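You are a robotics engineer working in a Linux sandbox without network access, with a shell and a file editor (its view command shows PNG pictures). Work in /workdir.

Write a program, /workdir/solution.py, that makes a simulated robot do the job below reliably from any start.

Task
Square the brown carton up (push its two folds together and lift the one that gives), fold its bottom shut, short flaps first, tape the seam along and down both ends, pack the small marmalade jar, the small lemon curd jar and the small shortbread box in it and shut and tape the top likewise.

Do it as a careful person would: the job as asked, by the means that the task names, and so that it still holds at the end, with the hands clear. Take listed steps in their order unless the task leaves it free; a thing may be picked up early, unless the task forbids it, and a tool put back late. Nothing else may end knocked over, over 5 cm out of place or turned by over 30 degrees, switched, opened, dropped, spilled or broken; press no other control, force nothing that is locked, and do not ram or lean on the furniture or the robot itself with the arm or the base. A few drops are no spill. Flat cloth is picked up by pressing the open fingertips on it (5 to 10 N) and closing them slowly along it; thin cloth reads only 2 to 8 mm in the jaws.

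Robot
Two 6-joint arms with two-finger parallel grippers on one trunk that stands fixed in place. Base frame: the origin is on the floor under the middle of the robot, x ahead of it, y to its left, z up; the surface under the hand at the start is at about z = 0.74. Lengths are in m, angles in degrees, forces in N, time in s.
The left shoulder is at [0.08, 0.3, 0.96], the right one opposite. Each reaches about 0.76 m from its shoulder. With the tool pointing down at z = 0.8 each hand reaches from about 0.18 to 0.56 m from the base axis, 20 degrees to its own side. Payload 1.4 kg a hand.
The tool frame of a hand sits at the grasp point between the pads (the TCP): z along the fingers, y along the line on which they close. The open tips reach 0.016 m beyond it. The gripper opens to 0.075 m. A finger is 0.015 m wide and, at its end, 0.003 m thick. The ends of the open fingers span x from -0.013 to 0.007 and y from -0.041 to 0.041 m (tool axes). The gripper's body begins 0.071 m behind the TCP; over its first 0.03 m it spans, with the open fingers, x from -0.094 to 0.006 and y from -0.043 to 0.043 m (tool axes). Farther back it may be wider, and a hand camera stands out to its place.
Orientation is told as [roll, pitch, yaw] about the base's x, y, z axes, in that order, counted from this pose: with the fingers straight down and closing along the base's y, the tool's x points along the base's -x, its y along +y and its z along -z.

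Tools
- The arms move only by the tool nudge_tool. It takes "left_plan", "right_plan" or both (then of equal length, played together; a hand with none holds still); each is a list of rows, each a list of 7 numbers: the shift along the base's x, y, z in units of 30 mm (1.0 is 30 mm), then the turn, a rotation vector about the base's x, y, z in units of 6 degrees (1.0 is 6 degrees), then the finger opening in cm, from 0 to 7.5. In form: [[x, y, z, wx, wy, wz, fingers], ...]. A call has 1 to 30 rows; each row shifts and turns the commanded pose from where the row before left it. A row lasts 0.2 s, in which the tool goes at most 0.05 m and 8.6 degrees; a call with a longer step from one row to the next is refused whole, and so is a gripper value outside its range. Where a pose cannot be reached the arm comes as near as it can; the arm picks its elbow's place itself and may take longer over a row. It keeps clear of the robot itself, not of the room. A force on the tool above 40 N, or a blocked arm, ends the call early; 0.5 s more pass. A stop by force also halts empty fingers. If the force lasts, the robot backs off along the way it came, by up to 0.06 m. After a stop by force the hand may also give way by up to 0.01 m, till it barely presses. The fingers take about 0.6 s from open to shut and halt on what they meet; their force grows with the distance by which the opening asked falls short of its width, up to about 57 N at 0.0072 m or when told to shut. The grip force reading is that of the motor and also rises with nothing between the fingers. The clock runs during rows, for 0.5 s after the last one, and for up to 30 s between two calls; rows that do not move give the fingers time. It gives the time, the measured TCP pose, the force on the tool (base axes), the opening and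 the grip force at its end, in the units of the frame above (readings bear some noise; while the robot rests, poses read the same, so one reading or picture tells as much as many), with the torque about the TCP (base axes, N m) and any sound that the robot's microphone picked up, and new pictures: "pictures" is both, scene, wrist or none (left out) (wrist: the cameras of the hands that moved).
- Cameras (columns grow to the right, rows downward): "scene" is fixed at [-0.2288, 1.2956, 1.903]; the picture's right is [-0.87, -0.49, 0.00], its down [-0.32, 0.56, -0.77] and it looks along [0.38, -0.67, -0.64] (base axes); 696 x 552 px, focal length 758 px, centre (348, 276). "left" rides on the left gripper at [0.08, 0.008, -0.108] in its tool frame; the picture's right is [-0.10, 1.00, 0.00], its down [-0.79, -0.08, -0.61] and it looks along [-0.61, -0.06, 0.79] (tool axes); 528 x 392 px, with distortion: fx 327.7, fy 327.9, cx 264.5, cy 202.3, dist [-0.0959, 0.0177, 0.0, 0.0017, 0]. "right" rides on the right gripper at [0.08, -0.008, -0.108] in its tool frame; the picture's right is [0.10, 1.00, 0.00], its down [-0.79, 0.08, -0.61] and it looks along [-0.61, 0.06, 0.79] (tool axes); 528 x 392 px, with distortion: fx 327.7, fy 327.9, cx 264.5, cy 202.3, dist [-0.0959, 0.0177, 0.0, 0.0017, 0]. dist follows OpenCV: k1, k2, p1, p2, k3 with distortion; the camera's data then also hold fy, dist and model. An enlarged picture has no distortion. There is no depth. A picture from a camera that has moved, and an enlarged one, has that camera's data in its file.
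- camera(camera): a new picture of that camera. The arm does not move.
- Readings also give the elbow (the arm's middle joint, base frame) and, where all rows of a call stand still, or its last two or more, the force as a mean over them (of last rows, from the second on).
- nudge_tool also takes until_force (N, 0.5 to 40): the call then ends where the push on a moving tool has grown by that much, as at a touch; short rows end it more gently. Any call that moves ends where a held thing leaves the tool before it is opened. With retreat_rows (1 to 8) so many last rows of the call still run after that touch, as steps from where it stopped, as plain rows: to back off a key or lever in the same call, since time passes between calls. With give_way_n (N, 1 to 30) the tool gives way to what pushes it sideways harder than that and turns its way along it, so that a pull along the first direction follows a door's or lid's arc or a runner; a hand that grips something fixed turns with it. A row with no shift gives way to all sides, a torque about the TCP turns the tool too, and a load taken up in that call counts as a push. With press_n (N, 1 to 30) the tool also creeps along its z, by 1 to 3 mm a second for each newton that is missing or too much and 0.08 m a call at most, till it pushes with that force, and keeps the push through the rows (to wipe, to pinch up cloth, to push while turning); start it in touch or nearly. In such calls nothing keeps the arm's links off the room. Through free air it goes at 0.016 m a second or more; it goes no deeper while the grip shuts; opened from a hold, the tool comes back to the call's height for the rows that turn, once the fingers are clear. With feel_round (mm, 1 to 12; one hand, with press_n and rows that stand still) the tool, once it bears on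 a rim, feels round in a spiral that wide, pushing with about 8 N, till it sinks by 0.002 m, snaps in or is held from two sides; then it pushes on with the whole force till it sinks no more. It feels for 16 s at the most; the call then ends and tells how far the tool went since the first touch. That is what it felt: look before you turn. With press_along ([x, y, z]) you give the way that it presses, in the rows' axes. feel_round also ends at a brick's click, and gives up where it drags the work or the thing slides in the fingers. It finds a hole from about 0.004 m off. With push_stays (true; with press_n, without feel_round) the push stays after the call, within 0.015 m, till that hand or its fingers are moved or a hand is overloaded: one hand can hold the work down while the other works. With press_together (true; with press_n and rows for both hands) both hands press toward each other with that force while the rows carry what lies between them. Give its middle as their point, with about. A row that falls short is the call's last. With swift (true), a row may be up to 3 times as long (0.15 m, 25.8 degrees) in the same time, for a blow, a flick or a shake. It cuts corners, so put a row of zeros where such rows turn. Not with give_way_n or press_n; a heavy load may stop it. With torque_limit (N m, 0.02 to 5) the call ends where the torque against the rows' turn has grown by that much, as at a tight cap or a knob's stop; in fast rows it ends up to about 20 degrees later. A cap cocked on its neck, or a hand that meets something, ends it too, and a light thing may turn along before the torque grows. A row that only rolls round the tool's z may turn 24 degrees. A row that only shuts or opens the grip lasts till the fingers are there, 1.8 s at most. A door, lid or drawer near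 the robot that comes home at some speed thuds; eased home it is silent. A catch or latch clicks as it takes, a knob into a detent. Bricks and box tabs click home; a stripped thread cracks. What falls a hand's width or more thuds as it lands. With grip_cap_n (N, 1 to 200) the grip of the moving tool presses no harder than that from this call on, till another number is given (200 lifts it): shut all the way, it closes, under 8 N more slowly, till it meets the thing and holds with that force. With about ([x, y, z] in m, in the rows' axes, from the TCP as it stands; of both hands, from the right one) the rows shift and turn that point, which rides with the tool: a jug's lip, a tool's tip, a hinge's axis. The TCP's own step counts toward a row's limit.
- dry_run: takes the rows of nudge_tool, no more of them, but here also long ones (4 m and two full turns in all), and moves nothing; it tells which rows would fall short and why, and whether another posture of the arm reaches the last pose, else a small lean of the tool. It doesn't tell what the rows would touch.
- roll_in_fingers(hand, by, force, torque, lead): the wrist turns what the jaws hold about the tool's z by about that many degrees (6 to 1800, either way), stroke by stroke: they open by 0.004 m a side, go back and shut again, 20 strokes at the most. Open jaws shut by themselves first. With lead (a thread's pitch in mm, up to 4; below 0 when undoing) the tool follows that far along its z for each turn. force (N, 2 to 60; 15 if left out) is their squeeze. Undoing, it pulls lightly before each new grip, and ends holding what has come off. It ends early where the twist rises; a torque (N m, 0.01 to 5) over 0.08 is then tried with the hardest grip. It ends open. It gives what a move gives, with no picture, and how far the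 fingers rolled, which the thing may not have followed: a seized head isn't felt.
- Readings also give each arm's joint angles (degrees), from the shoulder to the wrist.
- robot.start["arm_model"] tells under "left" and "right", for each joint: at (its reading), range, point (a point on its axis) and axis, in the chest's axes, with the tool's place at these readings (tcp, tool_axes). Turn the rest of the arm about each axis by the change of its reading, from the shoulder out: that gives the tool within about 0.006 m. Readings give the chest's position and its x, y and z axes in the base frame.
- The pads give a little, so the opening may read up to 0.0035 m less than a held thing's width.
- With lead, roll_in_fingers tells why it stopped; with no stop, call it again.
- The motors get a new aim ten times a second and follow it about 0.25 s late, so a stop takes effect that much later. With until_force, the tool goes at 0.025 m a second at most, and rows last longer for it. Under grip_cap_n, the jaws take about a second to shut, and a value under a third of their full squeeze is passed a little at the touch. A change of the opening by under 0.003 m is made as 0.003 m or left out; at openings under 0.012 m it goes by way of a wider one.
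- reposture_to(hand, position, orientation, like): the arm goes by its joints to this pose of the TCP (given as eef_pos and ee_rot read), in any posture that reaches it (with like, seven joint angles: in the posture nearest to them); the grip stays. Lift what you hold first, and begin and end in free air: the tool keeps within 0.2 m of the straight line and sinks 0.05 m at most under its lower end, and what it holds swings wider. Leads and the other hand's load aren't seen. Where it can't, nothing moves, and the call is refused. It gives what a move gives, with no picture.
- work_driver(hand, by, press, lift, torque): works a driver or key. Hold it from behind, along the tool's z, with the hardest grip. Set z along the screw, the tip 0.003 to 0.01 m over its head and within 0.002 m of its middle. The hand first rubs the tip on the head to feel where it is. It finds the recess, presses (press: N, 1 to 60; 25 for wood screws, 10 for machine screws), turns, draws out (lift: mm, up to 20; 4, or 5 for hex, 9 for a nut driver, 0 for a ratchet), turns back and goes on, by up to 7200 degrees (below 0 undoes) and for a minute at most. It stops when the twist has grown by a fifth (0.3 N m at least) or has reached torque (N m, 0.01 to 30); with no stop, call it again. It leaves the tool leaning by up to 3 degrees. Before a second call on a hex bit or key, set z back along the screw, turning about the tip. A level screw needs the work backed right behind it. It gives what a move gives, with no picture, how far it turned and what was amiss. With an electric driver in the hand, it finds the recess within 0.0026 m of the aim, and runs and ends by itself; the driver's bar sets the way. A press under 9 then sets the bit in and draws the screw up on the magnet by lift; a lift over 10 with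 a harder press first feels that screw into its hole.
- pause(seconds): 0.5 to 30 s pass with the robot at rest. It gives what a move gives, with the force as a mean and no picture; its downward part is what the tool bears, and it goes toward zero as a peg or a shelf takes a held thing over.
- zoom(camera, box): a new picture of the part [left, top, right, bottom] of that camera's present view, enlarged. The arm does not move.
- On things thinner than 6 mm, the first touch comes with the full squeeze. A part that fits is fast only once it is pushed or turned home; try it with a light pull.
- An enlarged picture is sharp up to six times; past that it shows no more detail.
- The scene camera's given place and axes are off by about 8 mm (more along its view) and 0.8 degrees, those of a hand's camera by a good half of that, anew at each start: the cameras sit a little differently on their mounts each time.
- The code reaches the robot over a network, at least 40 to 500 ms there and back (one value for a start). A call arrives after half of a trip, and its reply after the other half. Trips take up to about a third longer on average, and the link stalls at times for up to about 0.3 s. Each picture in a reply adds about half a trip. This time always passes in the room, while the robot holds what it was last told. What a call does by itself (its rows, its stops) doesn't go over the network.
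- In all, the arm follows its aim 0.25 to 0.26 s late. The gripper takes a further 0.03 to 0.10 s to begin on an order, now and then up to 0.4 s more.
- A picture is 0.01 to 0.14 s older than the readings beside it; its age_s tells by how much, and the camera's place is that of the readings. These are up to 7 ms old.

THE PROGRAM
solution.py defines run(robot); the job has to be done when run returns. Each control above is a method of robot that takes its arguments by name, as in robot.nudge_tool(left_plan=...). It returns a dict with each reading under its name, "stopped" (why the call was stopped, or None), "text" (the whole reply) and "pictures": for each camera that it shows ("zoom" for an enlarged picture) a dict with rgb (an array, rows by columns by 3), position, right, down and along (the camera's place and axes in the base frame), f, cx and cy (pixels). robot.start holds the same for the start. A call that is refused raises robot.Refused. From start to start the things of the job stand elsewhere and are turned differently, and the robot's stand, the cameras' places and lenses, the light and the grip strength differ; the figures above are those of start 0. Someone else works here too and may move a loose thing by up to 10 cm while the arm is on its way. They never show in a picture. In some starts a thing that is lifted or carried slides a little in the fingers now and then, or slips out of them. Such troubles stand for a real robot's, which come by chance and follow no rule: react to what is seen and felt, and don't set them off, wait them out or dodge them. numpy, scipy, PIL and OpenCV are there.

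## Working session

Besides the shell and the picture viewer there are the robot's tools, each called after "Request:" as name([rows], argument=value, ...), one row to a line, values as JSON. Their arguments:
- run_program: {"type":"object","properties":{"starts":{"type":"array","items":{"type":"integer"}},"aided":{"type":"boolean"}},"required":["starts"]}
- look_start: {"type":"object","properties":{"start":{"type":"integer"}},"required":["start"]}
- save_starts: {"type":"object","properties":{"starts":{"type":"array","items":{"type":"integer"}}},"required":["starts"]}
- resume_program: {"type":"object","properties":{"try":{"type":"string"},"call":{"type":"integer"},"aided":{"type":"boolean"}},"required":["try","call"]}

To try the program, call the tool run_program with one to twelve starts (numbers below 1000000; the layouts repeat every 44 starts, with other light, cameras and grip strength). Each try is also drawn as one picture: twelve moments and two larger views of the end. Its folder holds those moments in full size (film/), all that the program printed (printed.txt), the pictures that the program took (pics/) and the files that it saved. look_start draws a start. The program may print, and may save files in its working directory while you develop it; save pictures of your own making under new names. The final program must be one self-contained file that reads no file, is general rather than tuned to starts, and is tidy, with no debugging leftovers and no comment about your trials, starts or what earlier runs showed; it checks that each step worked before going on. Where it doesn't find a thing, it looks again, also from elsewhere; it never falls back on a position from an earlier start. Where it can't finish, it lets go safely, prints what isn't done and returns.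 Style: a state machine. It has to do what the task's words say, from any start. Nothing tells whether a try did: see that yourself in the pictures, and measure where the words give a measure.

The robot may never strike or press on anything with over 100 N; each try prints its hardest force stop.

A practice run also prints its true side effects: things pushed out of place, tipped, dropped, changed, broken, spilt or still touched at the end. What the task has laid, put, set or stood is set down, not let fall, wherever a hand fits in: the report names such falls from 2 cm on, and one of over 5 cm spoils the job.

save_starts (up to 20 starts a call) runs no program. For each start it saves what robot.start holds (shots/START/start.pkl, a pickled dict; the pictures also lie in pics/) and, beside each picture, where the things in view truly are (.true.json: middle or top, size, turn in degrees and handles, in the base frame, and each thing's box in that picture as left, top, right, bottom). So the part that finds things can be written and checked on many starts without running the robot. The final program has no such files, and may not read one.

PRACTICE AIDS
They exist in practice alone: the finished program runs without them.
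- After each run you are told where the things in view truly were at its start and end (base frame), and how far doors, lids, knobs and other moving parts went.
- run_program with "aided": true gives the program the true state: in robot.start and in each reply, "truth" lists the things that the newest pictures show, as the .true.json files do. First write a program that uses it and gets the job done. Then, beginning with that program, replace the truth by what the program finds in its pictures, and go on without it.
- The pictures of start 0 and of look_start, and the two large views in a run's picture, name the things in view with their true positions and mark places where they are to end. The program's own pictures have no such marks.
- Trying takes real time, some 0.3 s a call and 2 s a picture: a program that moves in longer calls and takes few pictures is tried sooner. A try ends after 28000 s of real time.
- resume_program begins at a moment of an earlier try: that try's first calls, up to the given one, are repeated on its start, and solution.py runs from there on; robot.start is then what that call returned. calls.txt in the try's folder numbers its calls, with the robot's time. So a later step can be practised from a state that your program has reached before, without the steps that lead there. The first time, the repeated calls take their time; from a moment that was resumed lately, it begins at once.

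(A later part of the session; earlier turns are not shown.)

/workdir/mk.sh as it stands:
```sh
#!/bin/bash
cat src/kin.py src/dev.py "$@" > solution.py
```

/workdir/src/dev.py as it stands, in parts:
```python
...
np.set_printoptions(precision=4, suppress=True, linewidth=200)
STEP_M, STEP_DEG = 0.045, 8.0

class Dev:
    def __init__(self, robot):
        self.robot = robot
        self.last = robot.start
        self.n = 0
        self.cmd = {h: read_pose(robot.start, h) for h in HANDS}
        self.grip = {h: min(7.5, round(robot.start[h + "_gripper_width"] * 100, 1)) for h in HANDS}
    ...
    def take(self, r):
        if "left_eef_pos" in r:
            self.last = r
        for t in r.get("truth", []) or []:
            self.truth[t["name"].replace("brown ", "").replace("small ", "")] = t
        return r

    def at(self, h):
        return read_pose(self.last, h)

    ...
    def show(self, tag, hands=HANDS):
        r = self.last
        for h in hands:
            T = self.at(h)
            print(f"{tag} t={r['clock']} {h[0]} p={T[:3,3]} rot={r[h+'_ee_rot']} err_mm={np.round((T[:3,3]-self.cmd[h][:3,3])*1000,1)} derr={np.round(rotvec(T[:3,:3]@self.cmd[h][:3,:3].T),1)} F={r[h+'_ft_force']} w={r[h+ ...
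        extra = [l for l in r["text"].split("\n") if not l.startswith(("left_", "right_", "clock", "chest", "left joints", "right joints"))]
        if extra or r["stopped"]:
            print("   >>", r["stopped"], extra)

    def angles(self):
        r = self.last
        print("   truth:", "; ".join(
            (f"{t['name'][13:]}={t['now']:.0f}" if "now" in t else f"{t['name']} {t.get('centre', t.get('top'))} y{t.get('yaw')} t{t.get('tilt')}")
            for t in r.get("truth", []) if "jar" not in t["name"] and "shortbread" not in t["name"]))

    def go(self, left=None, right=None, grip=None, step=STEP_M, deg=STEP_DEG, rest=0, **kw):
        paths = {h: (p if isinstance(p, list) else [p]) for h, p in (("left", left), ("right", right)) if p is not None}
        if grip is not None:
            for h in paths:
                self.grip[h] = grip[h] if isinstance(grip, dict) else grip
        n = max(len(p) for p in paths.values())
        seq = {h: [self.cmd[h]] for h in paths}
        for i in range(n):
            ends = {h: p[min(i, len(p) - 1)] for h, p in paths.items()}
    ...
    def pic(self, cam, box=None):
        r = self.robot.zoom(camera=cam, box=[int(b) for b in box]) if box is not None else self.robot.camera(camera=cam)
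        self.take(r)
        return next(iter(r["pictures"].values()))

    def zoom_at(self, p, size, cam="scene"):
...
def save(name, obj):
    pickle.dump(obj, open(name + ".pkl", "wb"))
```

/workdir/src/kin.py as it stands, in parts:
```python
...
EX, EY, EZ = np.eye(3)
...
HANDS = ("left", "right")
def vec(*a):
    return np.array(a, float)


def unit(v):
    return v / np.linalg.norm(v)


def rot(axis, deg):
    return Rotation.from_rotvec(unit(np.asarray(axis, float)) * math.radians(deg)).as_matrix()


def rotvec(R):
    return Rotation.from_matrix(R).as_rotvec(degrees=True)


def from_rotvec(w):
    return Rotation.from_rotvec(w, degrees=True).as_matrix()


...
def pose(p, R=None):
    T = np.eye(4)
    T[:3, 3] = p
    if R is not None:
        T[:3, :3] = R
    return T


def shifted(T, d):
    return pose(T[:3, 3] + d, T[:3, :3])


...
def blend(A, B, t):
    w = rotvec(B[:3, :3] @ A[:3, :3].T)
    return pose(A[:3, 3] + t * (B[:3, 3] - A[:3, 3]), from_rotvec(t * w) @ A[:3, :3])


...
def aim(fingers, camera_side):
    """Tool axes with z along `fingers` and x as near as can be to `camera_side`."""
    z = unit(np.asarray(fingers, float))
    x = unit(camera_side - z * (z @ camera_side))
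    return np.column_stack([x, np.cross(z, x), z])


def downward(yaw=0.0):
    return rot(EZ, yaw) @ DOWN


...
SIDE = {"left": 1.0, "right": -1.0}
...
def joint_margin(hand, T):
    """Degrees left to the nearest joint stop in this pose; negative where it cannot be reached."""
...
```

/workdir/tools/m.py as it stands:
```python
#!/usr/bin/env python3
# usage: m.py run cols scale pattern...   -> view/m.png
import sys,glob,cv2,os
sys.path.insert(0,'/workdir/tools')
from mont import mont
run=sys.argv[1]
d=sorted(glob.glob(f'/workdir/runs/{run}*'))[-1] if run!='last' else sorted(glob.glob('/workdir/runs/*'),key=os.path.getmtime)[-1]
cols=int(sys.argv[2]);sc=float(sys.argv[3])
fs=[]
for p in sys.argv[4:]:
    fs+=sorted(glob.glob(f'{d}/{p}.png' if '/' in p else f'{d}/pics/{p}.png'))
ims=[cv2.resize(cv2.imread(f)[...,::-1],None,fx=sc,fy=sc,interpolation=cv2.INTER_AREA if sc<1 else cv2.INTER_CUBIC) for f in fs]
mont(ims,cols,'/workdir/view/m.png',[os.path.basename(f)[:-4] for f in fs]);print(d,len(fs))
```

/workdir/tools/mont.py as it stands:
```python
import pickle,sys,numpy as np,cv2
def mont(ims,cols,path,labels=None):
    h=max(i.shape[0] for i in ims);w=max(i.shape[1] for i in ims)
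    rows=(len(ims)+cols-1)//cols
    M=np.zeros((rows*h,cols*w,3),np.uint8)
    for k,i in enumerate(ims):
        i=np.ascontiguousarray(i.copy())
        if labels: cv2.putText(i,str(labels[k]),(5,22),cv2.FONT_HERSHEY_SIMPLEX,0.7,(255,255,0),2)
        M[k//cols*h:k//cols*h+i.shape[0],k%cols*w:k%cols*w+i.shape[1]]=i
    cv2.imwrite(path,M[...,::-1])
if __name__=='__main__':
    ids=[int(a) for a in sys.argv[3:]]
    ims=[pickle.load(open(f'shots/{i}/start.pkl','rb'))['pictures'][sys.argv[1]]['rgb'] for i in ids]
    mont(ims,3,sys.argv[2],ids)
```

View /workdir/view/l0.png

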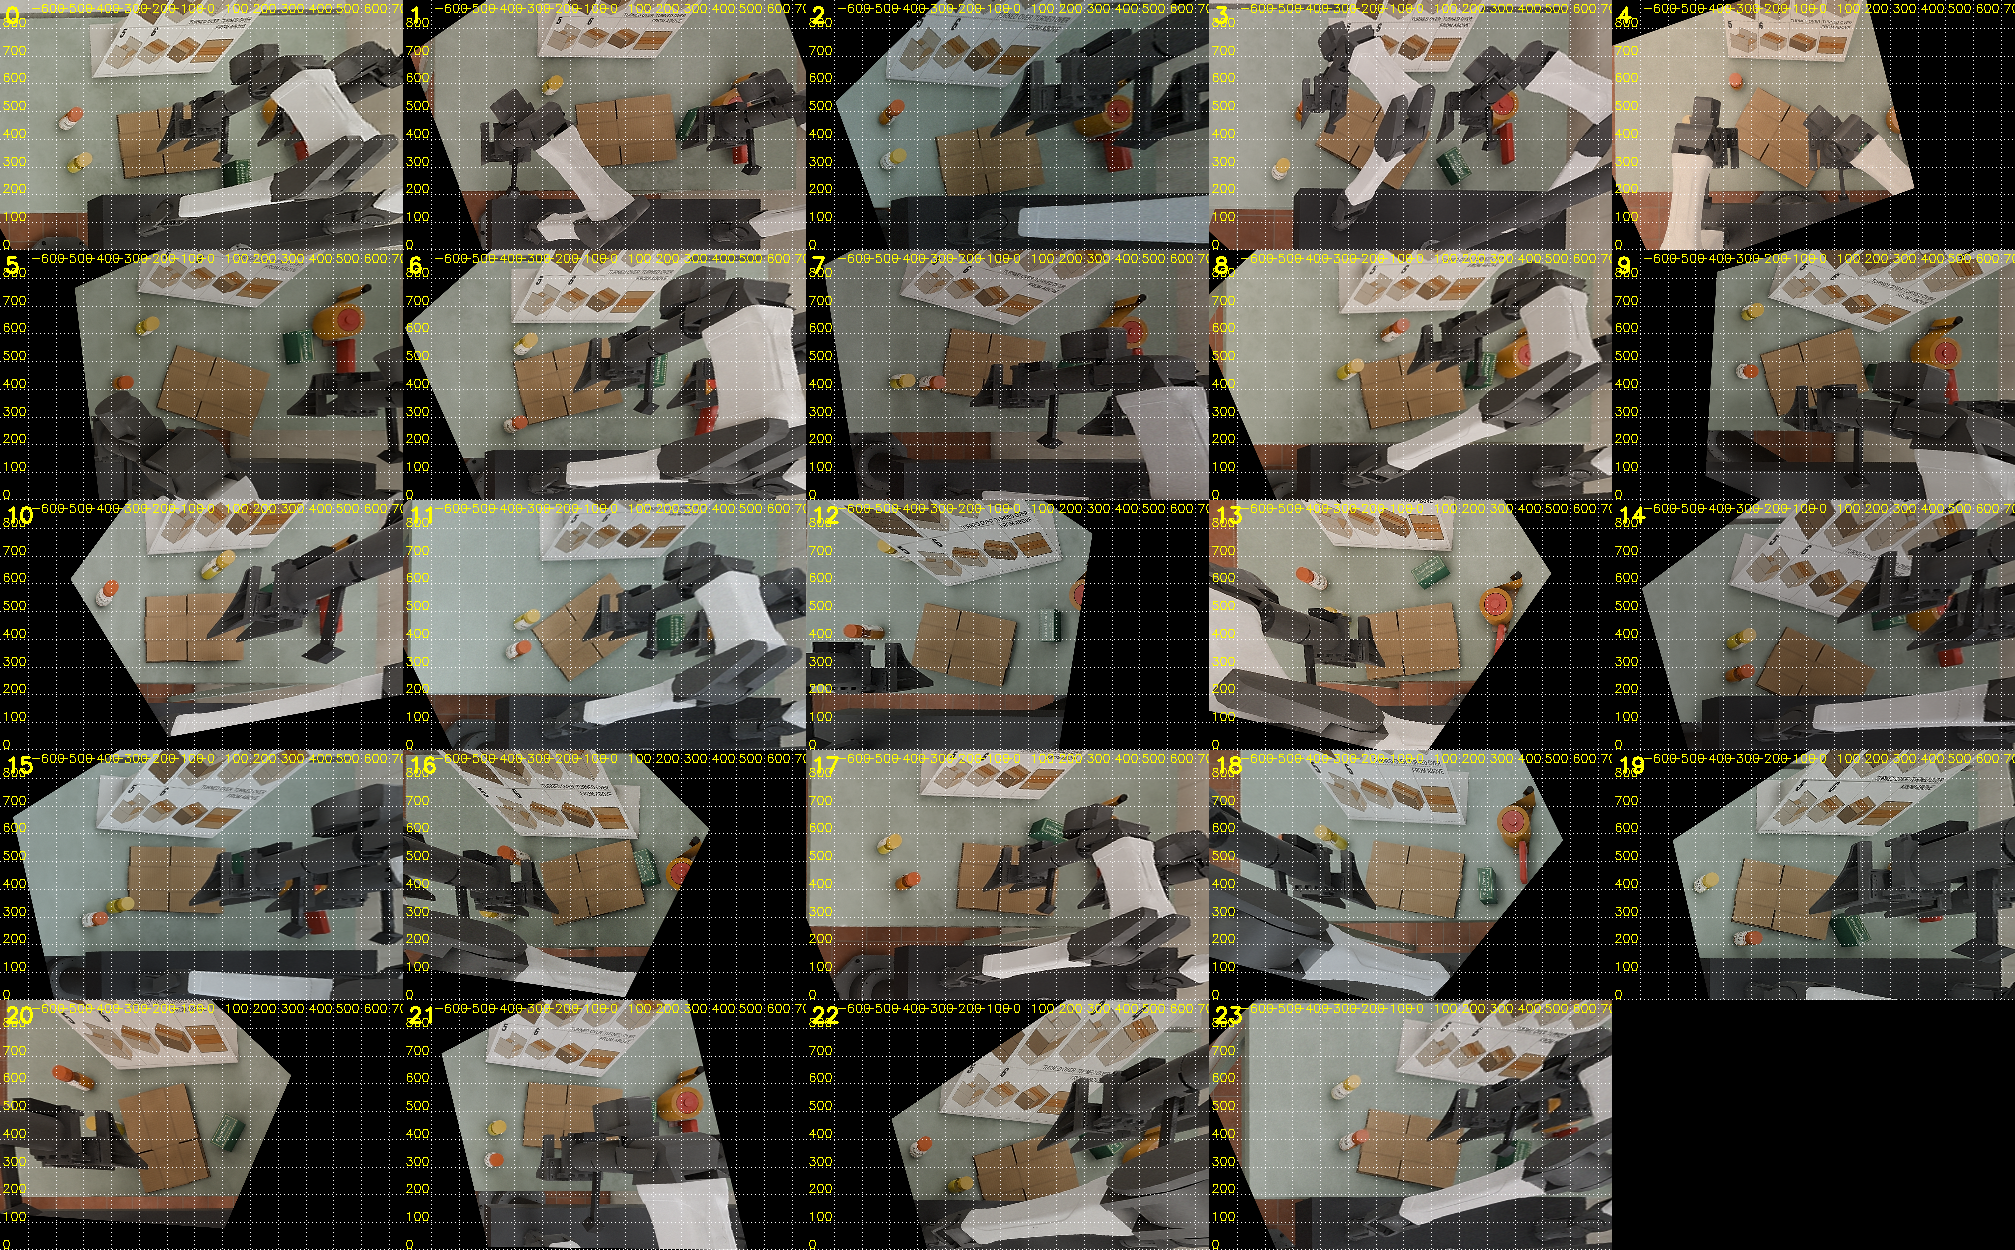

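View /workdir/view/l1.png

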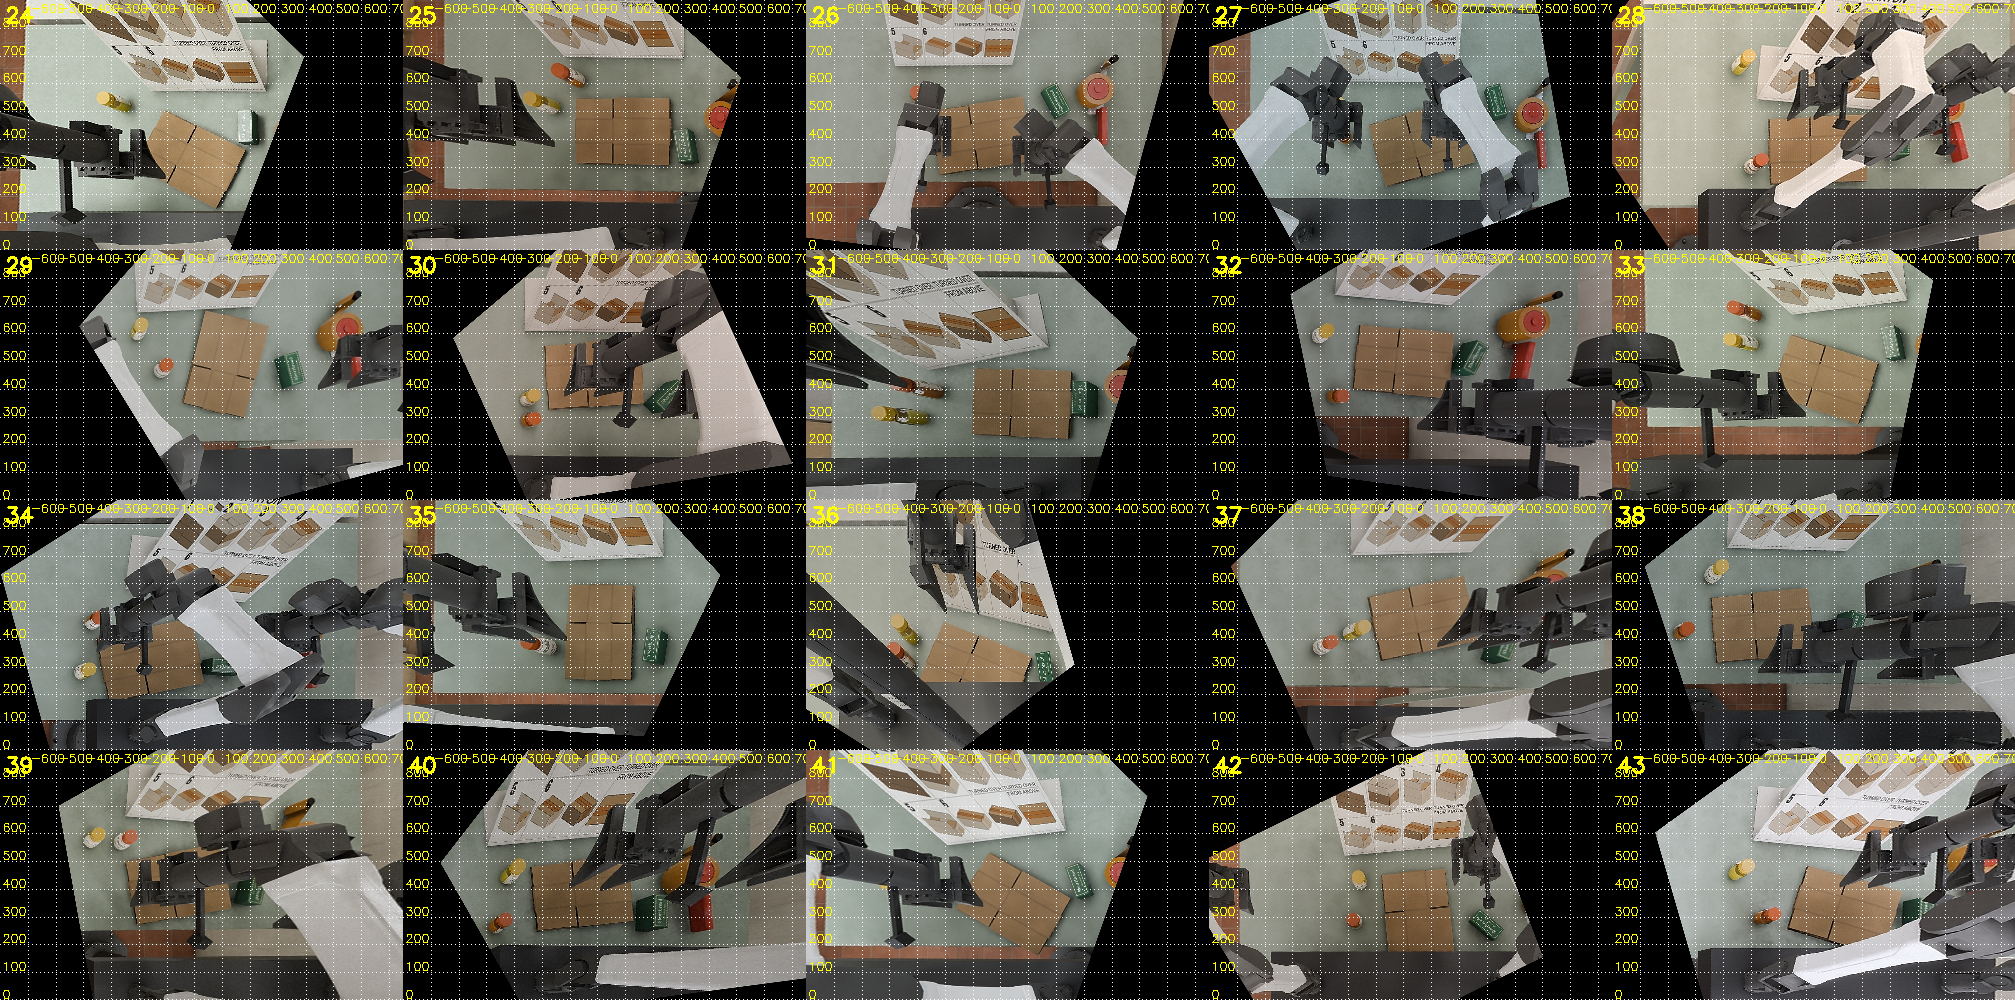

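```bash
cd /workdir
python3 - <<'E'
import re
s=open('/workdir/src/dev.py').read()
s=s.replace('STEP_M, STEP_DEG = 0.045, 8.0','''STEP_M, STEP_DEG = 0.045, 8.0
_log = open("log.txt", "w")
def print(*a):
    _log.write(" ".join(str(x) for x in a) + "\\n"); _log.flush()
def tip(p, R): return pose(p - R[:, 2] * 0.016, R)
def lean(toward, deg): return -EZ * math.cos(math.radians(deg)) + toward * math.sin(math.radians(deg))
''')
s=s.replace('''            print(f"{tag} t={r['clock']} {h[0]} p={T[:3,3]} rot={r[h+'_ee_rot']} err_mm={np.round((T[:3,3]-self.cmd[h][:3,3])*1000,1)} derr={np.round(rotvec(T[:3,:3]@self.cmd[h][:3,:3].T),1)} F={r[h+'_ft_force']} w={r[h+'_gripper_width']}")''',
'''            print(f"{tag} {r['clock']} {h[0]} p={np.round(T[:3,3]*1000).astype(int)} e={np.round((T[:3,3]-self.cmd[h][:3,3])*1000).astype(int)} de={np.round(rotvec(T[:3,:3]@self.cmd[h][:3,:3].T)).astype(int)} F={np.round(r[h+'_ft_force']).astype(int)} w={r[h+'_gripper_width']*1000:.1f}")''')
s=s[:s.index('    def angles(self)')]+'''    def angles(self, gun=False):
        ab = lambda n: "".join(x[0] for x in n.split()[2:]).replace("f", "F", 0)
        T = sorted(self.last.get("truth", []), key=lambda t: t["name"])
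        print("   truth:", " ".join(f"{ab(t['name'])[:2]}={t['now']:.0f}" for t in T if "now" in t),
              " ".join(f"| {t['name'][-6:]} {t.get('centre', t.get('top'))} y{t.get('yaw')} t{t.get('tilt')}" for t in T
                       if t["name"] == "brown carton" or gun and "gun" in t["name"] or "tape" in t["name"] and "gun" not in t["name"]))

'''+s[s.index('    def go(self'):]
s=s.replace('''        if "left_eef_pos" in r:
            self.last = r
''','''        if "left_eef_pos" in r:
            self.last = r
        elif "truth" in r:
            self.last = dict(self.last, truth=r["truth"])
''')
open('/workdir/src/dev.py','w').write(s)
E
cat > exp/e4.py <<'E'
def run(robot):
    d=Dev(robot)
    # body probes
    for z in (0.76,0.8,0.84,0.88,0.92):
      for yaw in (0,):
        A=d.cmd['left']; B=pose(vec(0.35,0.1,z),downward(yaw)); 
        rows=[[*((B[:3,3]-A[:3,3])/0.03),*(rotvec(B[:3,:3]@A[:3,:3].T)/6),0]]+[[-1/3,0,0,0,0,0,0]]*25
        print(z,yaw,robot.dry_run(left_plan=[[float(x) for x in r] for r in rows])['text'][:200])
    c=d.truth['carton']; u=rot(EZ,c['yaw'])@EX; w=np.cross(EZ,u); C=vec(c['centre'][0],c['centre'][1],0.74)
    LF=C-0.1*u; H=C+0.1*u
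    RL=aim(lean(u,50),-w)
    def RR(b): return aim(lean(-u,b),-w)
    L0=tip(LF-0.025*u+EZ*0.05,RL); R0=tip(H+0.165*u+EZ*0.05,RR(30))
    print(joint_margin('left',L0),joint_margin('right',R0))
    d.go(left=[shifted(L0,EZ*0.1),L0],right=[shifted(R0,EZ*0.1),R0],grip=0); d.show('above')
    L1=shifted(L0,-EZ*0.062); R1=shifted(R0,-EZ*0.062)
    d.go(left=L1,right=R1,step=0.01,pictures='both'); d.show('down')
    L2=shifted(L1,u*0.025); R2=shifted(R1,-u*0.025)
    d.go(left=L2,right=R2,step=0.005); d.show('in'); d.zoom_at(H,0.5); d.angles()
    d.go(right=shifted(R2,-u*0.012),step=0.004); d.show('in2'); d.zoom_at(H,0.5); d.angles()
    def arc(a,r): return tip(H+r*(u*math.cos(math.radians(a))+EZ*math.sin(math.radians(a))),RR(30+a*0.25))
    a0=0
    for a1 in (10,30,60,90,110):
        d.go(right=[arc(a,0.128-min(a,40)*0.0003) for a in np.arange(a0+2.5,a1+0.1,2.5)]); d.show(f'a{a1}'); d.zoom_at(H,0.5); d.angles(); a0=a1
    d.go(right=shifted(d.cmd['right'],u*0.1),step=0.01); d.show('rel'); d.zoom_at(H,0.5); d.angles()
    d.take(robot.pause(seconds=10)); d.pic('scene'); d.angles()
E
./mk.sh exp/e4.py; cat > L <<'E'
#!/bin/bash
cat $(ls -dt /workdir/runs/* | head -1)/log.txt
E
chmod +x L
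```

```text
(no output)
```

Request:
run_program(starts=[17], aided=true)

```text
start 17: the program ran to its end; ended at 37 s after 25 calls; force stops 0; side effects: none; picture: runs/010_start17/film.png
truly, at the start (base frame, m): brown carton middle [0.421, 0.073, 0.742], turned -95.0 degrees; small marmalade jar middle [0.397, 0.376, 0.771], turned 36.0 degrees; brown carton inside top [0.382, 0.076, 0.813], turned -95.0 degrees; small lemon curd jar middle [0.524, 0.442, 0.771], turned 104.0 degrees; small shortbread box middle [0.574, -0.13, 0.76], turned 68.0 degrees; brown carton back bottom flap middle [0.329, -0.06, 0.751], turned to 0.0 degrees (shut 90.0, open 0.0); brown carton left bottom flap middle [0.346, 0.109, 0.748], turned to 0.0 degrees (shut 90.0, open 0.0); brown carton back wall middle [0.41, -0.067, 0.751], turned to 178.0 degrees (shut 90.0, open 0.0); brown carton front bottom flap middle [0.34, 0.079, 0.742], turned to 0.0 degrees (shut 90.0, open 0.0); brown carton left wall middle [0.424, 0.103, 0.748], turned to 2.0 degrees (shut 90.0, open 0.0); brown carton back top flap middle [0.491, -0.073, 0.751], turned to 0.0 degrees (shut 90.0, open 0.0); brown carton left top flap middle [0.501, 0.097, 0.748], turned to 0.0 degrees (shut 90.0, open 0.0); brown carton front top flap middle [0.502, 0.066, 0.742], turned to 0.0 degrees (shut 90.0, open 0.0); red tape gun middle [0.532, -0.289, 0.769], turned 3.0 degrees
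truly, at the end (base frame, m): brown carton middle [0.424, 0.091, 0.742], turned -95.0 degrees; small marmalade jar middle [0.397, 0.376, 0.771], turned 36.0 degrees; brown carton inside top [0.385, 0.094, 0.813], turned -95.0 degrees; small lemon curd jar middle [0.524, 0.442, 0.771], turned 104.0 degrees; small shortbread box middle [0.574, -0.13, 0.76], turned 68.0 degrees; brown carton left wall middle [0.427, 0.121, 0.748], turned to 2.0 degrees (shut 90.0, open 0.0); brown carton right wall middle [0.41, -0.078, 0.744], turned to 2.0 degrees (shut 90.0, open 0.0); brown carton left top flap middle [0.504, 0.115, 0.748], turned to 0.0 degrees (shut 90.0, open 0.0); brown carton back wall middle [0.412, -0.048, 0.751], turned to 178.0 degrees (shut 90.0, open 0.0); brown carton left bottom flap middle [0.35, 0.128, 0.748], turned to 0.0 degrees (shut 90.0, open 0.0); brown carton right top flap middle [0.487, -0.085, 0.744], turned to -0.0 degrees (shut 90.0, open 0.0); brown carton right bottom flap middle [0.333, -0.072, 0.744], turned to -0.0 degrees (shut 90.0, open 0.0); brown carton back top flap middle [0.493, -0.055, 0.751], turned to 0.0 degrees (shut 90.0, open 0.0); brown carton front top flap middle [0.505, 0.084, 0.742], turned to 0.0 degrees (shut 90.0, open 0.0); brown carton back bottom flap middle [0.331, -0.041, 0.751], turned to 0.0 degrees (shut 90.0, open 0.0); brown carton front bottom flap middle [0.343, 0.098, 0.742], turned to 0.0 degrees (shut 90.0, open 0.0)
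truly, parts that move: brown carton back bottom flap turns from 90 (shut) to 0 (open) degrees: 0 at the start, 0 to 0 on the way, 0 at the end; brown carton left bottom flap turns from 90 (shut) to 0 (open) degrees: 0 at the start, 0 to 0 on the way, 0 at the end; brown carton back wall turns from 90 (shut) to 0 (open) degrees: 178 at the start, 178 to 178 on the way, 178 at the end; brown carton front bottom flap turns from 90 (shut) to 0 (open) degrees: 0 at the start, 0 to 0 on the way, 0 at the end; brown carton left wall turns from 90 (shut) to 0 (open) degrees: 2 at the start, 2 to 2 on the way, 2 at the end; brown carton back top flap turns from 90 (shut) to 0 (open) degrees: 0 at the start, 0 to 0 on the way, 0 at the end; brown carton left top flap turns from 90 (shut) to 0 (open) degrees: 0 at the start, 0 to 0 on the way, 0 at the end; brown carton front top flap turns from 90 (shut) to 0 (open) degrees: 0 at the start, 0 to 0 on the way, 0 at the end
```

```bash
cd /workdir; ./L; tools/m.py last 4 0.72 '*_zoom'
```

```text
0.76 0 left hand would fall short: row 20, 21, 22, 23, 24, 25, 26 (row 20: the arm would meet the robot's body; short by 0.013 m and 0.0 degrees; no clear posture reaches the last pose from here)
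0.8 0 left hand would fall short: row 16, 17, 18, 19, 20, 21, 22, 23, 24, 25, 26 (row 16: the arm would meet the other arm; short by 0.01 m and 0.0 degrees; no clear posture reaches the last pose from here)
0.84 0 left hand would fall short: row 10, 11, 12, 13, 14, 15, 16, 17, 18, 19, 20, 21, 22, 23, 24, 25, 26 (row 10: the arm would meet the other arm; short by 0.013 m and 0.0 degrees; no clear posture reaches
0.88 0 left hand would fall short: row 10, 11, 12, 13, 14, 15, 16, 17, 18, 19, 20, 21, 22, 23, 24, 25, 26 (row 10: the arm would meet the other arm; short by 0.009 m and 0.0 degrees; another posture of the a
0.92 0 left hand would fall short: row 8, 9, 10, 11, 12, 13, 14, 15, 16, 17, 18, 19, 20, 21, 22, 23, 24, 25, 26 (row 8: the arm would meet the other arm; short by 0.011 m and 0.0 degrees; another posture of 
33.81028335355888 53.935640044494846
above 3.5 l p=[434 210 811] e=[ 1  0 11] de=[1 1 0] F=[0 0 3] w=0.0
above 3.5 r p=[ 395 -202  811] e=[-3 -3  8] de=[-1  1 -1] F=[0 0 4] w=0.0
down 5.6 l p=[437 210 753] e=[ 4  0 15] de=[ 1 -1  0] F=[-2 -1  5] w=0.0
down 5.6 r p=[ 400 -201  751] e=[ 3 -2  9] de=[-1  0 -1] F=[ 1 -1  7] w=0.0
in 7.5 l p=[437 205 753] e=[ 6 21 15] de=[0 1 2] F=[ 8 12  6] w=0.0
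in 7.5 r p=[ 401 -197  751] e=[  1 -23   9] de=[-1  1 -2] F=[ -1 -12   9] w=0.0
   truth: bb=0 bt=0 bw=178 fb=0 ft=0 lb=0 lt=0 lw=2 rb=-0 rw=2 | carton [0.421, 0.073, 0.742] y-95.0 t0
in2 9.1 l p=[437 205 753] e=[ 6 20 15] de=[0 1 2] F=[ 7 12  6] w=0.0
in2 9.1 r p=[ 401 -196  752] e=[  0 -34  10] de=[-3  1 -3] F=[ -4 -15  14] w=0.0
   truth: bb=0 bt=0 bw=178 fb=0 ft=0 lb=0 lt=0 lw=2 rb=-0 rw=2 | carton [0.421, 0.073, 0.742] y-95.0 t0
a10 10.8 l p=[437 205 753] e=[ 6 20 15] de=[0 1 2] F=[ 7 11  6] w=0.0
a10 10.8 r p=[ 395 -162  760] e=[ -6  -4 -16] de=[-2  1  1] F=[ 3  0 -6] w=0.0
   truth: bb=0 bt=0 bw=178 fb=0 ft=0 lb=0 lt=0 lw=2 rb=-0 rw=2 | carton [0.422, 0.085, 0.742] y-95.0 t0
a30 13.3 l p=[437 205 753] e=[ 6 20 15] de=[0 1 2] F=[ 6 11  5] w=0.0
a30 13.3 r p=[ 399 -146  796] e=[ -3  -7 -16] de=[-2  1  0] F=[ 2 -1 -5] w=0.0
   truth: bb=0 bt=0 bw=178 fb=0 ft=0 lb=0 lt=0 lw=2 rb=-0 rw=2 | carton [0.424, 0.091, 0.742] y-95.0 t0
a60 16.7 l p=[437 204 753] e=[ 6 19 15] de=[0 1 2] F=[ 6 10  5] w=0.0
a60 16.7 r p=[ 395 -104  833] e=[-12  -8 -19] de=[-2  3  0] F=[ 1 -1 -4] w=0.0
   truth: bb=0 bt=0 bw=178 fb=0 ft=0 lb=0 lt=0 lw=2 rb=-0 rw=2 | carton [0.424, 0.091, 0.742] y-95.0 t0
a90 20.1 l p=[437 204 753] e=[ 6 19 15] de=[0 1 2] F=[ 6 11  6] w=0.0
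a90 20.1 r p=[406 -48 857] e=[-5 -9 -9] de=[-2  2  0] F=[-4 -2 -1] w=0.0
   truth: bb=0 bt=0 bw=178 fb=0 ft=0 lb=0 lt=0 lw=2 rb=-0 rw=2 | carton [0.424, 0.091, 0.742] y-95.0 t0
a110 22.6 l p=[437 204 753] e=[ 6 19 15] de=[0 1 2] F=[ 6 10  6] w=0.0
a110 22.6 r p=[415  -8 860] e=[ 0 -7  3] de=[-1  0 -1] F=[-5 -2  3] w=0.0
   truth: bb=0 bt=0 bw=178 fb=0 ft=0 lb=0 lt=0 lw=2 rb=-0 rw=2 | carton [0.424, 0.091, 0.742] y-95.0 t0
rel 25.6 l p=[437 204 753] e=[ 6 19 15] de=[0 1 2] F=[ 5 10  6] w=0.0
rel 25.6 r p=[411 -98 846] e=[  5   2 -12] de=[-1  0 -1] F=[ 9  2 -4] w=0.0
   truth: bb=0 bt=0 bw=178 fb=0 ft=0 lb=0 lt=0 lw=2 rb=-0 rw=2 | carton [0.424, 0.091, 0.742] y-95.0 t0
   truth: bb=0 bt=0 bw=178 fb=0 ft=0 lb=0 lt=0 lw=2 rb=-0 rw=2 | carton [0.424, 0.091, 0.742] y-95.0 t0
/workdir/runs/010_start17 8
```

View /workdir/view/m.png

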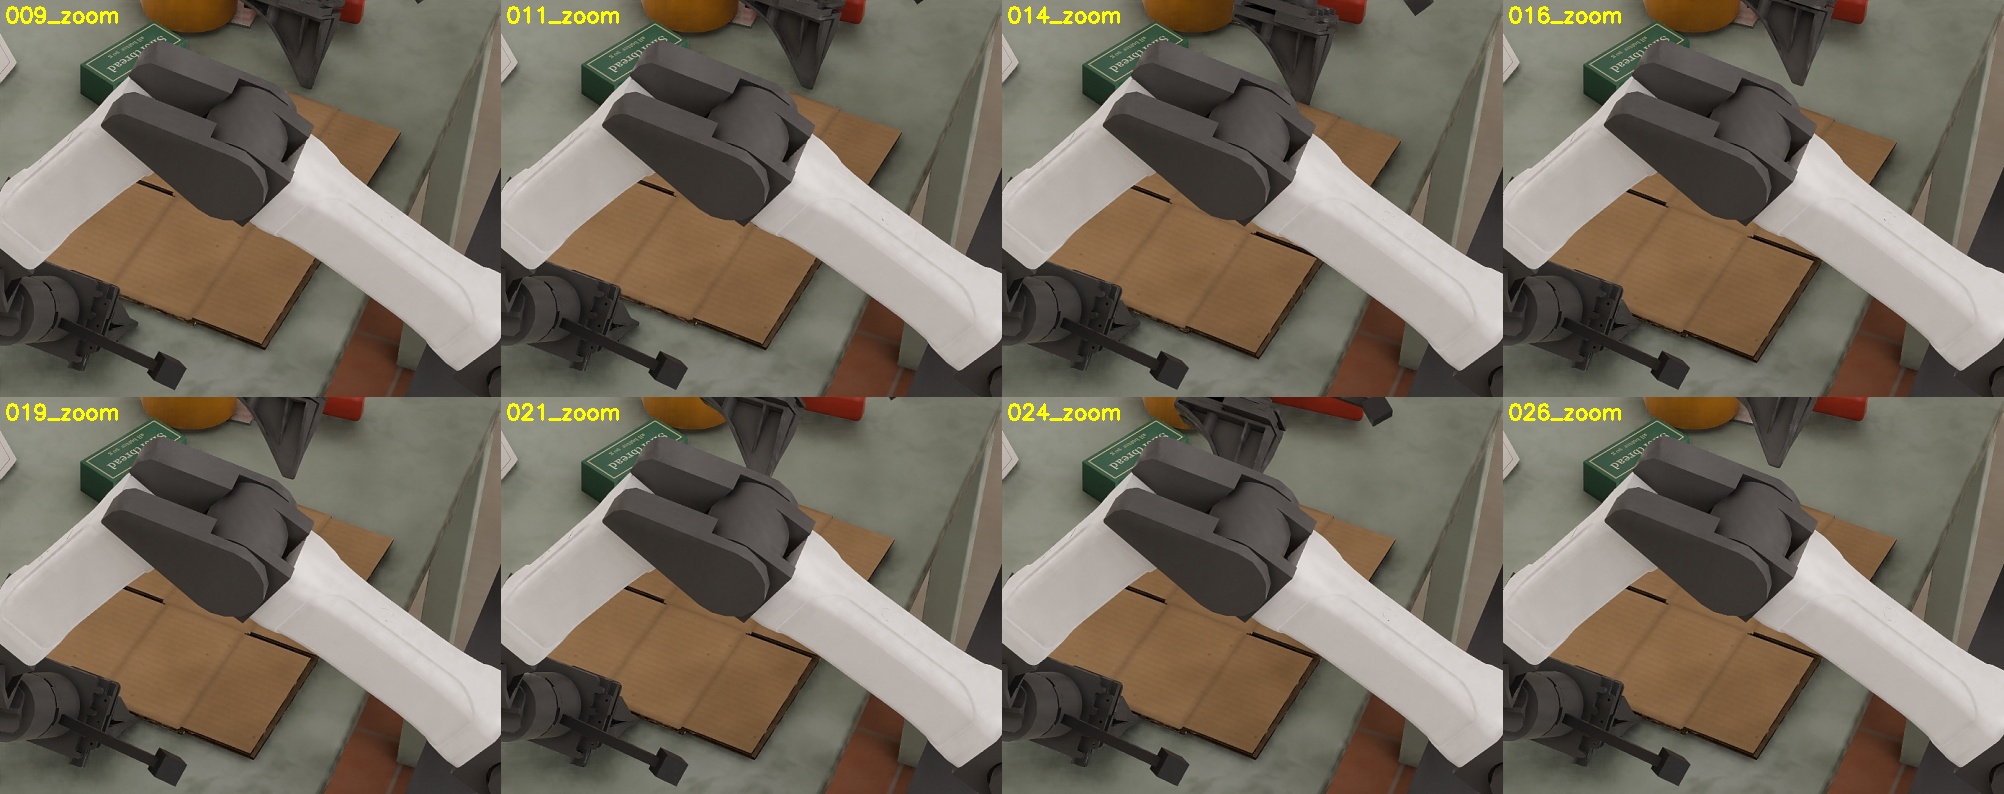

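```bash
cd /workdir
cat > exp/e5.py <<'E'
def run(robot):
    d=Dev(robot); rng=np.random.default_rng(0); data=[]
    def rec():
        data.append({h:(d.cmd[h],d.last[h+'_joint angles'],d.last[h+'_ft_force'],d.last[h+'_wrist_torque'],d.at(h)) for h in HANDS})
    rec()
    def okpath(h,A,B): return all(joint_margin(h,blend(A,B,t))>6 for t in np.linspace(0,1,12))
    for i in range(10):
        tg={}
        for h in HANDS:
            while True:
                T=pose(vec(rng.uniform(0.3,0.5),SIDE[h]*rng.uniform(0.2,0.42),rng.uniform(0.87,1.0)),from_rotvec(vec(rng.uniform(-35,35),rng.uniform(-40,5),0))@downward(rng.uniform(-50,50)))
                if joint_margin(h,T)>14 and okpath(h,d.cmd[h],T): break
            tg[h]=T
        d.go(**tg); rec(); d.show('m',[])
        if i%3==0:
            d.take(robot.pause(seconds=1)); rec()
            for k in range(4):
                s=rng.normal(size=3); s=unit(s)*(0.006 if k<3 else 0.03)
                d.go(**{h:shifted(d.cmd[h],s) for h in HANDS},step=0.006); rec(); d.show('s',[])
    save('data',data)
E
./mk.sh exp/e5.py
```

```text
(no output)
```

Request:
run_program(starts=[17,18,33])

```text
start 17: the program ran to its end; ended at 49 s after 30 calls; force stops 0; side effects: none; picture: runs/011_start17/film.png
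truly, at the start (base frame, m): brown carton middle [0.421, 0.073, 0.742], turned -95.0 degrees; small marmalade jar middle [0.397, 0.376, 0.771], turned 36.0 degrees; brown carton inside top [0.382, 0.076, 0.813], turned -95.0 degrees; small lemon curd jar middle [0.524, 0.442, 0.771], turned 104.0 degrees; small shortbread box middle [0.574, -0.13, 0.76], turned 68.0 degrees; brown carton back bottom flap middle [0.329, -0.06, 0.751], turned to 0.0 degrees (shut 90.0, open 0.0); brown carton left bottom flap middle [0.346, 0.109, 0.748], turned to 0.0 degrees (shut 90.0, open 0.0); brown carton back wall middle [0.41, -0.067, 0.751], turned to 178.0 degrees (shut 90.0, open 0.0); brown carton front bottom flap middle [0.34, 0.079, 0.742], turned to 0.0 degrees (shut 90.0, open 0.0); brown carton left wall middle [0.424, 0.103, 0.748], turned to 2.0 degrees (shut 90.0, open 0.0); brown carton back top flap middle [0.491, -0.073, 0.751], turned to 0.0 degrees (shut 90.0, open 0.0); brown carton left top flap middle [0.501, 0.097, 0.748], turned to 0.0 degrees (shut 90.0, open 0.0); brown carton front top flap middle [0.502, 0.066, 0.742], turned to 0.0 degrees (shut 90.0, open 0.0); red tape gun middle [0.532, -0.289, 0.769], turned 3.0 degrees
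truly, at the end (base frame, m): brown carton middle [0.421, 0.073, 0.742], turned -95.0 degrees; small marmalade jar middle [0.397, 0.376, 0.771], turned 36.0 degrees; brown carton inside top [0.382, 0.076, 0.813], turned -95.0 degrees; small lemon curd jar middle [0.524, 0.442, 0.771], turned 104.0 degrees; small shortbread box middle [0.574, -0.13, 0.76], turned 68.0 degrees; red tape gun middle [0.532, -0.289, 0.769], turned 3.0 degrees; brown carton right top flap middle [0.485, -0.103, 0.744], turned to -0.0 degrees (shut 90.0, open 0.0); brown carton back top flap middle [0.491, -0.073, 0.751], turned to 0.0 degrees (shut 90.0, open 0.0); brown carton back wall middle [0.41, -0.067, 0.751], turned to 178.0 degrees (shut 90.0, open 0.0); brown carton left top flap middle [0.501, 0.097, 0.748], turned to 0.0 degrees (shut 90.0, open 0.0); brown carton left wall middle [0.424, 0.103, 0.748], turned to 2.0 degrees (shut 90.0, open 0.0); brown carton front top flap middle [0.502, 0.066, 0.742], turned to 0.0 degrees (shut 90.0, open 0.0); brown carton left bottom flap middle [0.346, 0.109, 0.748], turned to 0.0 degrees (shut 90.0, open 0.0); brown carton back bottom flap middle [0.329, -0.06, 0.751], turned to 0.0 degrees (shut 90.0, open 0.0); brown carton front bottom flap middle [0.34, 0.079, 0.742], turned to 0.0 degrees (shut 90.0, open 0.0); carton leaflet middle [0.8, 0.104, 0.873], turned -92.0 degrees
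truly, parts that move: brown carton back bottom flap turns from 90 (shut) to 0 (open) degrees: 0 at the start, 0 to 0 on the way, 0 at the end; brown carton left bottom flap turns from 90 (shut) to 0 (open) degrees: 0 at the start, 0 to 0 on the way, 0 at the end; brown carton back wall turns from 90 (shut) to 0 (open) degrees: 178 at the start, 178 to 178 on the way, 178 at the end; brown carton front bottom flap turns from 90 (shut) to 0 (open) degrees: 0 at the start, 0 to 0 on the way, 0 at the end; brown carton left wall turns from 90 (shut) to 0 (open) degrees: 2 at the start, 2 to 2 on the way, 2 at the end; brown carton back top flap turns from 90 (shut) to 0 (open) degrees: 0 at the start, 0 to 0 on the way, 0 at the end; brown carton left top flap turns from 90 (shut) to 0 (open) degrees: 0 at the start, 0 to 0 on the way, 0 at the end; brown carton front top flap turns from 90 (shut) to 0 (open) degrees: 0 at the start, 0 to 0 on the way, 0 at the end

start 18: the program ran to its end; ended at 49 s after 30 calls; force stops 0; side effects: none; picture: runs/011_start18/film.png
truly, at the start (base frame, m): brown carton middle [0.46, 0.029, 0.742], turned -100.0 degrees; small marmalade jar middle [0.55, 0.348, 0.771], turned 109.0 degrees; brown carton inside top [0.421, 0.036, 0.813], turned -100.0 degrees; small lemon curd jar middle [0.578, 0.225, 0.771], turned -159.0 degrees; small shortbread box middle [0.412, -0.31, 0.76], turned 3.0 degrees; brown carton back bottom flap middle [0.355, -0.095, 0.751], turned to 0.0 degrees (shut 90.0, open 0.0); brown carton right bottom flap middle [0.354, -0.125, 0.744], turned to -0.0 degrees (shut 90.0, open 0.0); brown carton front bottom flap middle [0.38, 0.043, 0.742], turned to 0.0 degrees (shut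 90.0, open 0.0); brown carton back wall middle [0.435, -0.109, 0.751], turned to 178.0 degrees (shut 90.0, open 0.0); brown carton left bottom flap middle [0.389, 0.072, 0.748], turned to 0.0 degrees (shut 90.0, open 0.0); brown carton right wall middle [0.43, -0.139, 0.744], turned to 2.0 degrees (shut 90.0, open 0.0); brown carton left wall middle [0.465, 0.059, 0.748], turned to 2.0 degrees (shut 90.0, open 0.0); brown carton back top flap middle [0.515, -0.123, 0.751], turned to 0.0 degrees (shut 90.0, open 0.0); brown carton right top flap middle [0.506, -0.152, 0.744], turned to -0.0 degrees (shut 90.0, open 0.0); brown carton front top flap middle [0.54, 0.015, 0.742], turned to 0.0 degrees (shut 90.0, open 0.0); brown carton left top flap middle [0.541, 0.045, 0.748], turned to 0.0 degrees (shut 90.0, open 0.0)
truly, at the end (base frame, m): brown carton middle [0.46, 0.029, 0.742], turned -100.0 degrees; small marmalade jar middle [0.55, 0.348, 0.771], turned 109.0 degrees; small shortbread box middle [0.412, -0.31, 0.76], turned 3.0 degrees; brown carton right top flap middle [0.506, -0.152, 0.744], turned to -0.0 degrees (shut 90.0, open 0.0); brown carton back top flap middle [0.515, -0.123, 0.751], turned to 0.0 degrees (shut 90.0, open 0.0); brown carton right wall middle [0.43, -0.139, 0.744], turned to 2.0 degrees (shut 90.0, open 0.0); brown carton back wall middle [0.435, -0.109, 0.751], turned to 178.0 degrees (shut 90.0, open 0.0); red tape gun middle [0.575, -0.419, 0.769], turned 1.0 degrees; brown carton right bottom flap middle [0.354, -0.125, 0.744], turned to -0.0 degrees (shut 90.0, open 0.0); brown carton back bottom flap middle [0.355, -0.095, 0.751], turned to 0.0 degrees (shut 90.0, open 0.0); brown carton left wall middle [0.465, 0.059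, 0.748], turned to 2.0 degrees (shut 90.0, open 0.0); brown carton left bottom flap middle [0.389, 0.072, 0.748], turned to 0.0 degrees (shut 90.0, open 0.0); brown carton left top flap middle [0.541, 0.045, 0.748], turned to 0.0 degrees (shut 90.0, open 0.0); brown carton front top flap middle [0.54, 0.015, 0.742], turned to 0.0 degrees (shut 90.0, open 0.0); brown carton front bottom flap middle [0.38, 0.043, 0.742], turned to 0.0 degrees (shut 90.0, open 0.0); carton leaflet middle [0.752, -0.022, 0.873], turned -93.0 degrees
truly, parts that move: brown carton back bottom flap turns from 90 (shut) to 0 (open) degrees: 0 at the start, 0 to 0 on the way, 0 at the end; brown carton right bottom flap turns from 90 (shut) to 0 (open) degrees: -0 at the start, -0 to -0 on the way, -0 at the end; brown carton front bottom flap turns from 90 (shut) to 0 (open) degrees: 0 at the start, 0 to 0 on the way, 0 at the end; brown carton back wall turns from 90 (shut) to 0 (open) degrees: 178 at the start, 178 to 178 on the way, 178 at the end; brown carton left bottom flap turns from 90 (shut) to 0 (open) degrees: 0 at the start, 0 to 0 on the way, 0 at the end; brown carton right wall turns from 90 (shut) to 0 (open) degrees: 2 at the start, 2 to 2 on the way, 2 at the end; brown carton left wall turns from 90 (shut) to 0 (open) degrees: 2 at the start, 2 to 2 on the way, 2 at the end; brown carton back top flap turns from 90 (shut) to 0 (open) degrees: 0 at the start, 0 to 0 on the way, 0 at the end

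start 33: the simulator could not run this start; take another
```

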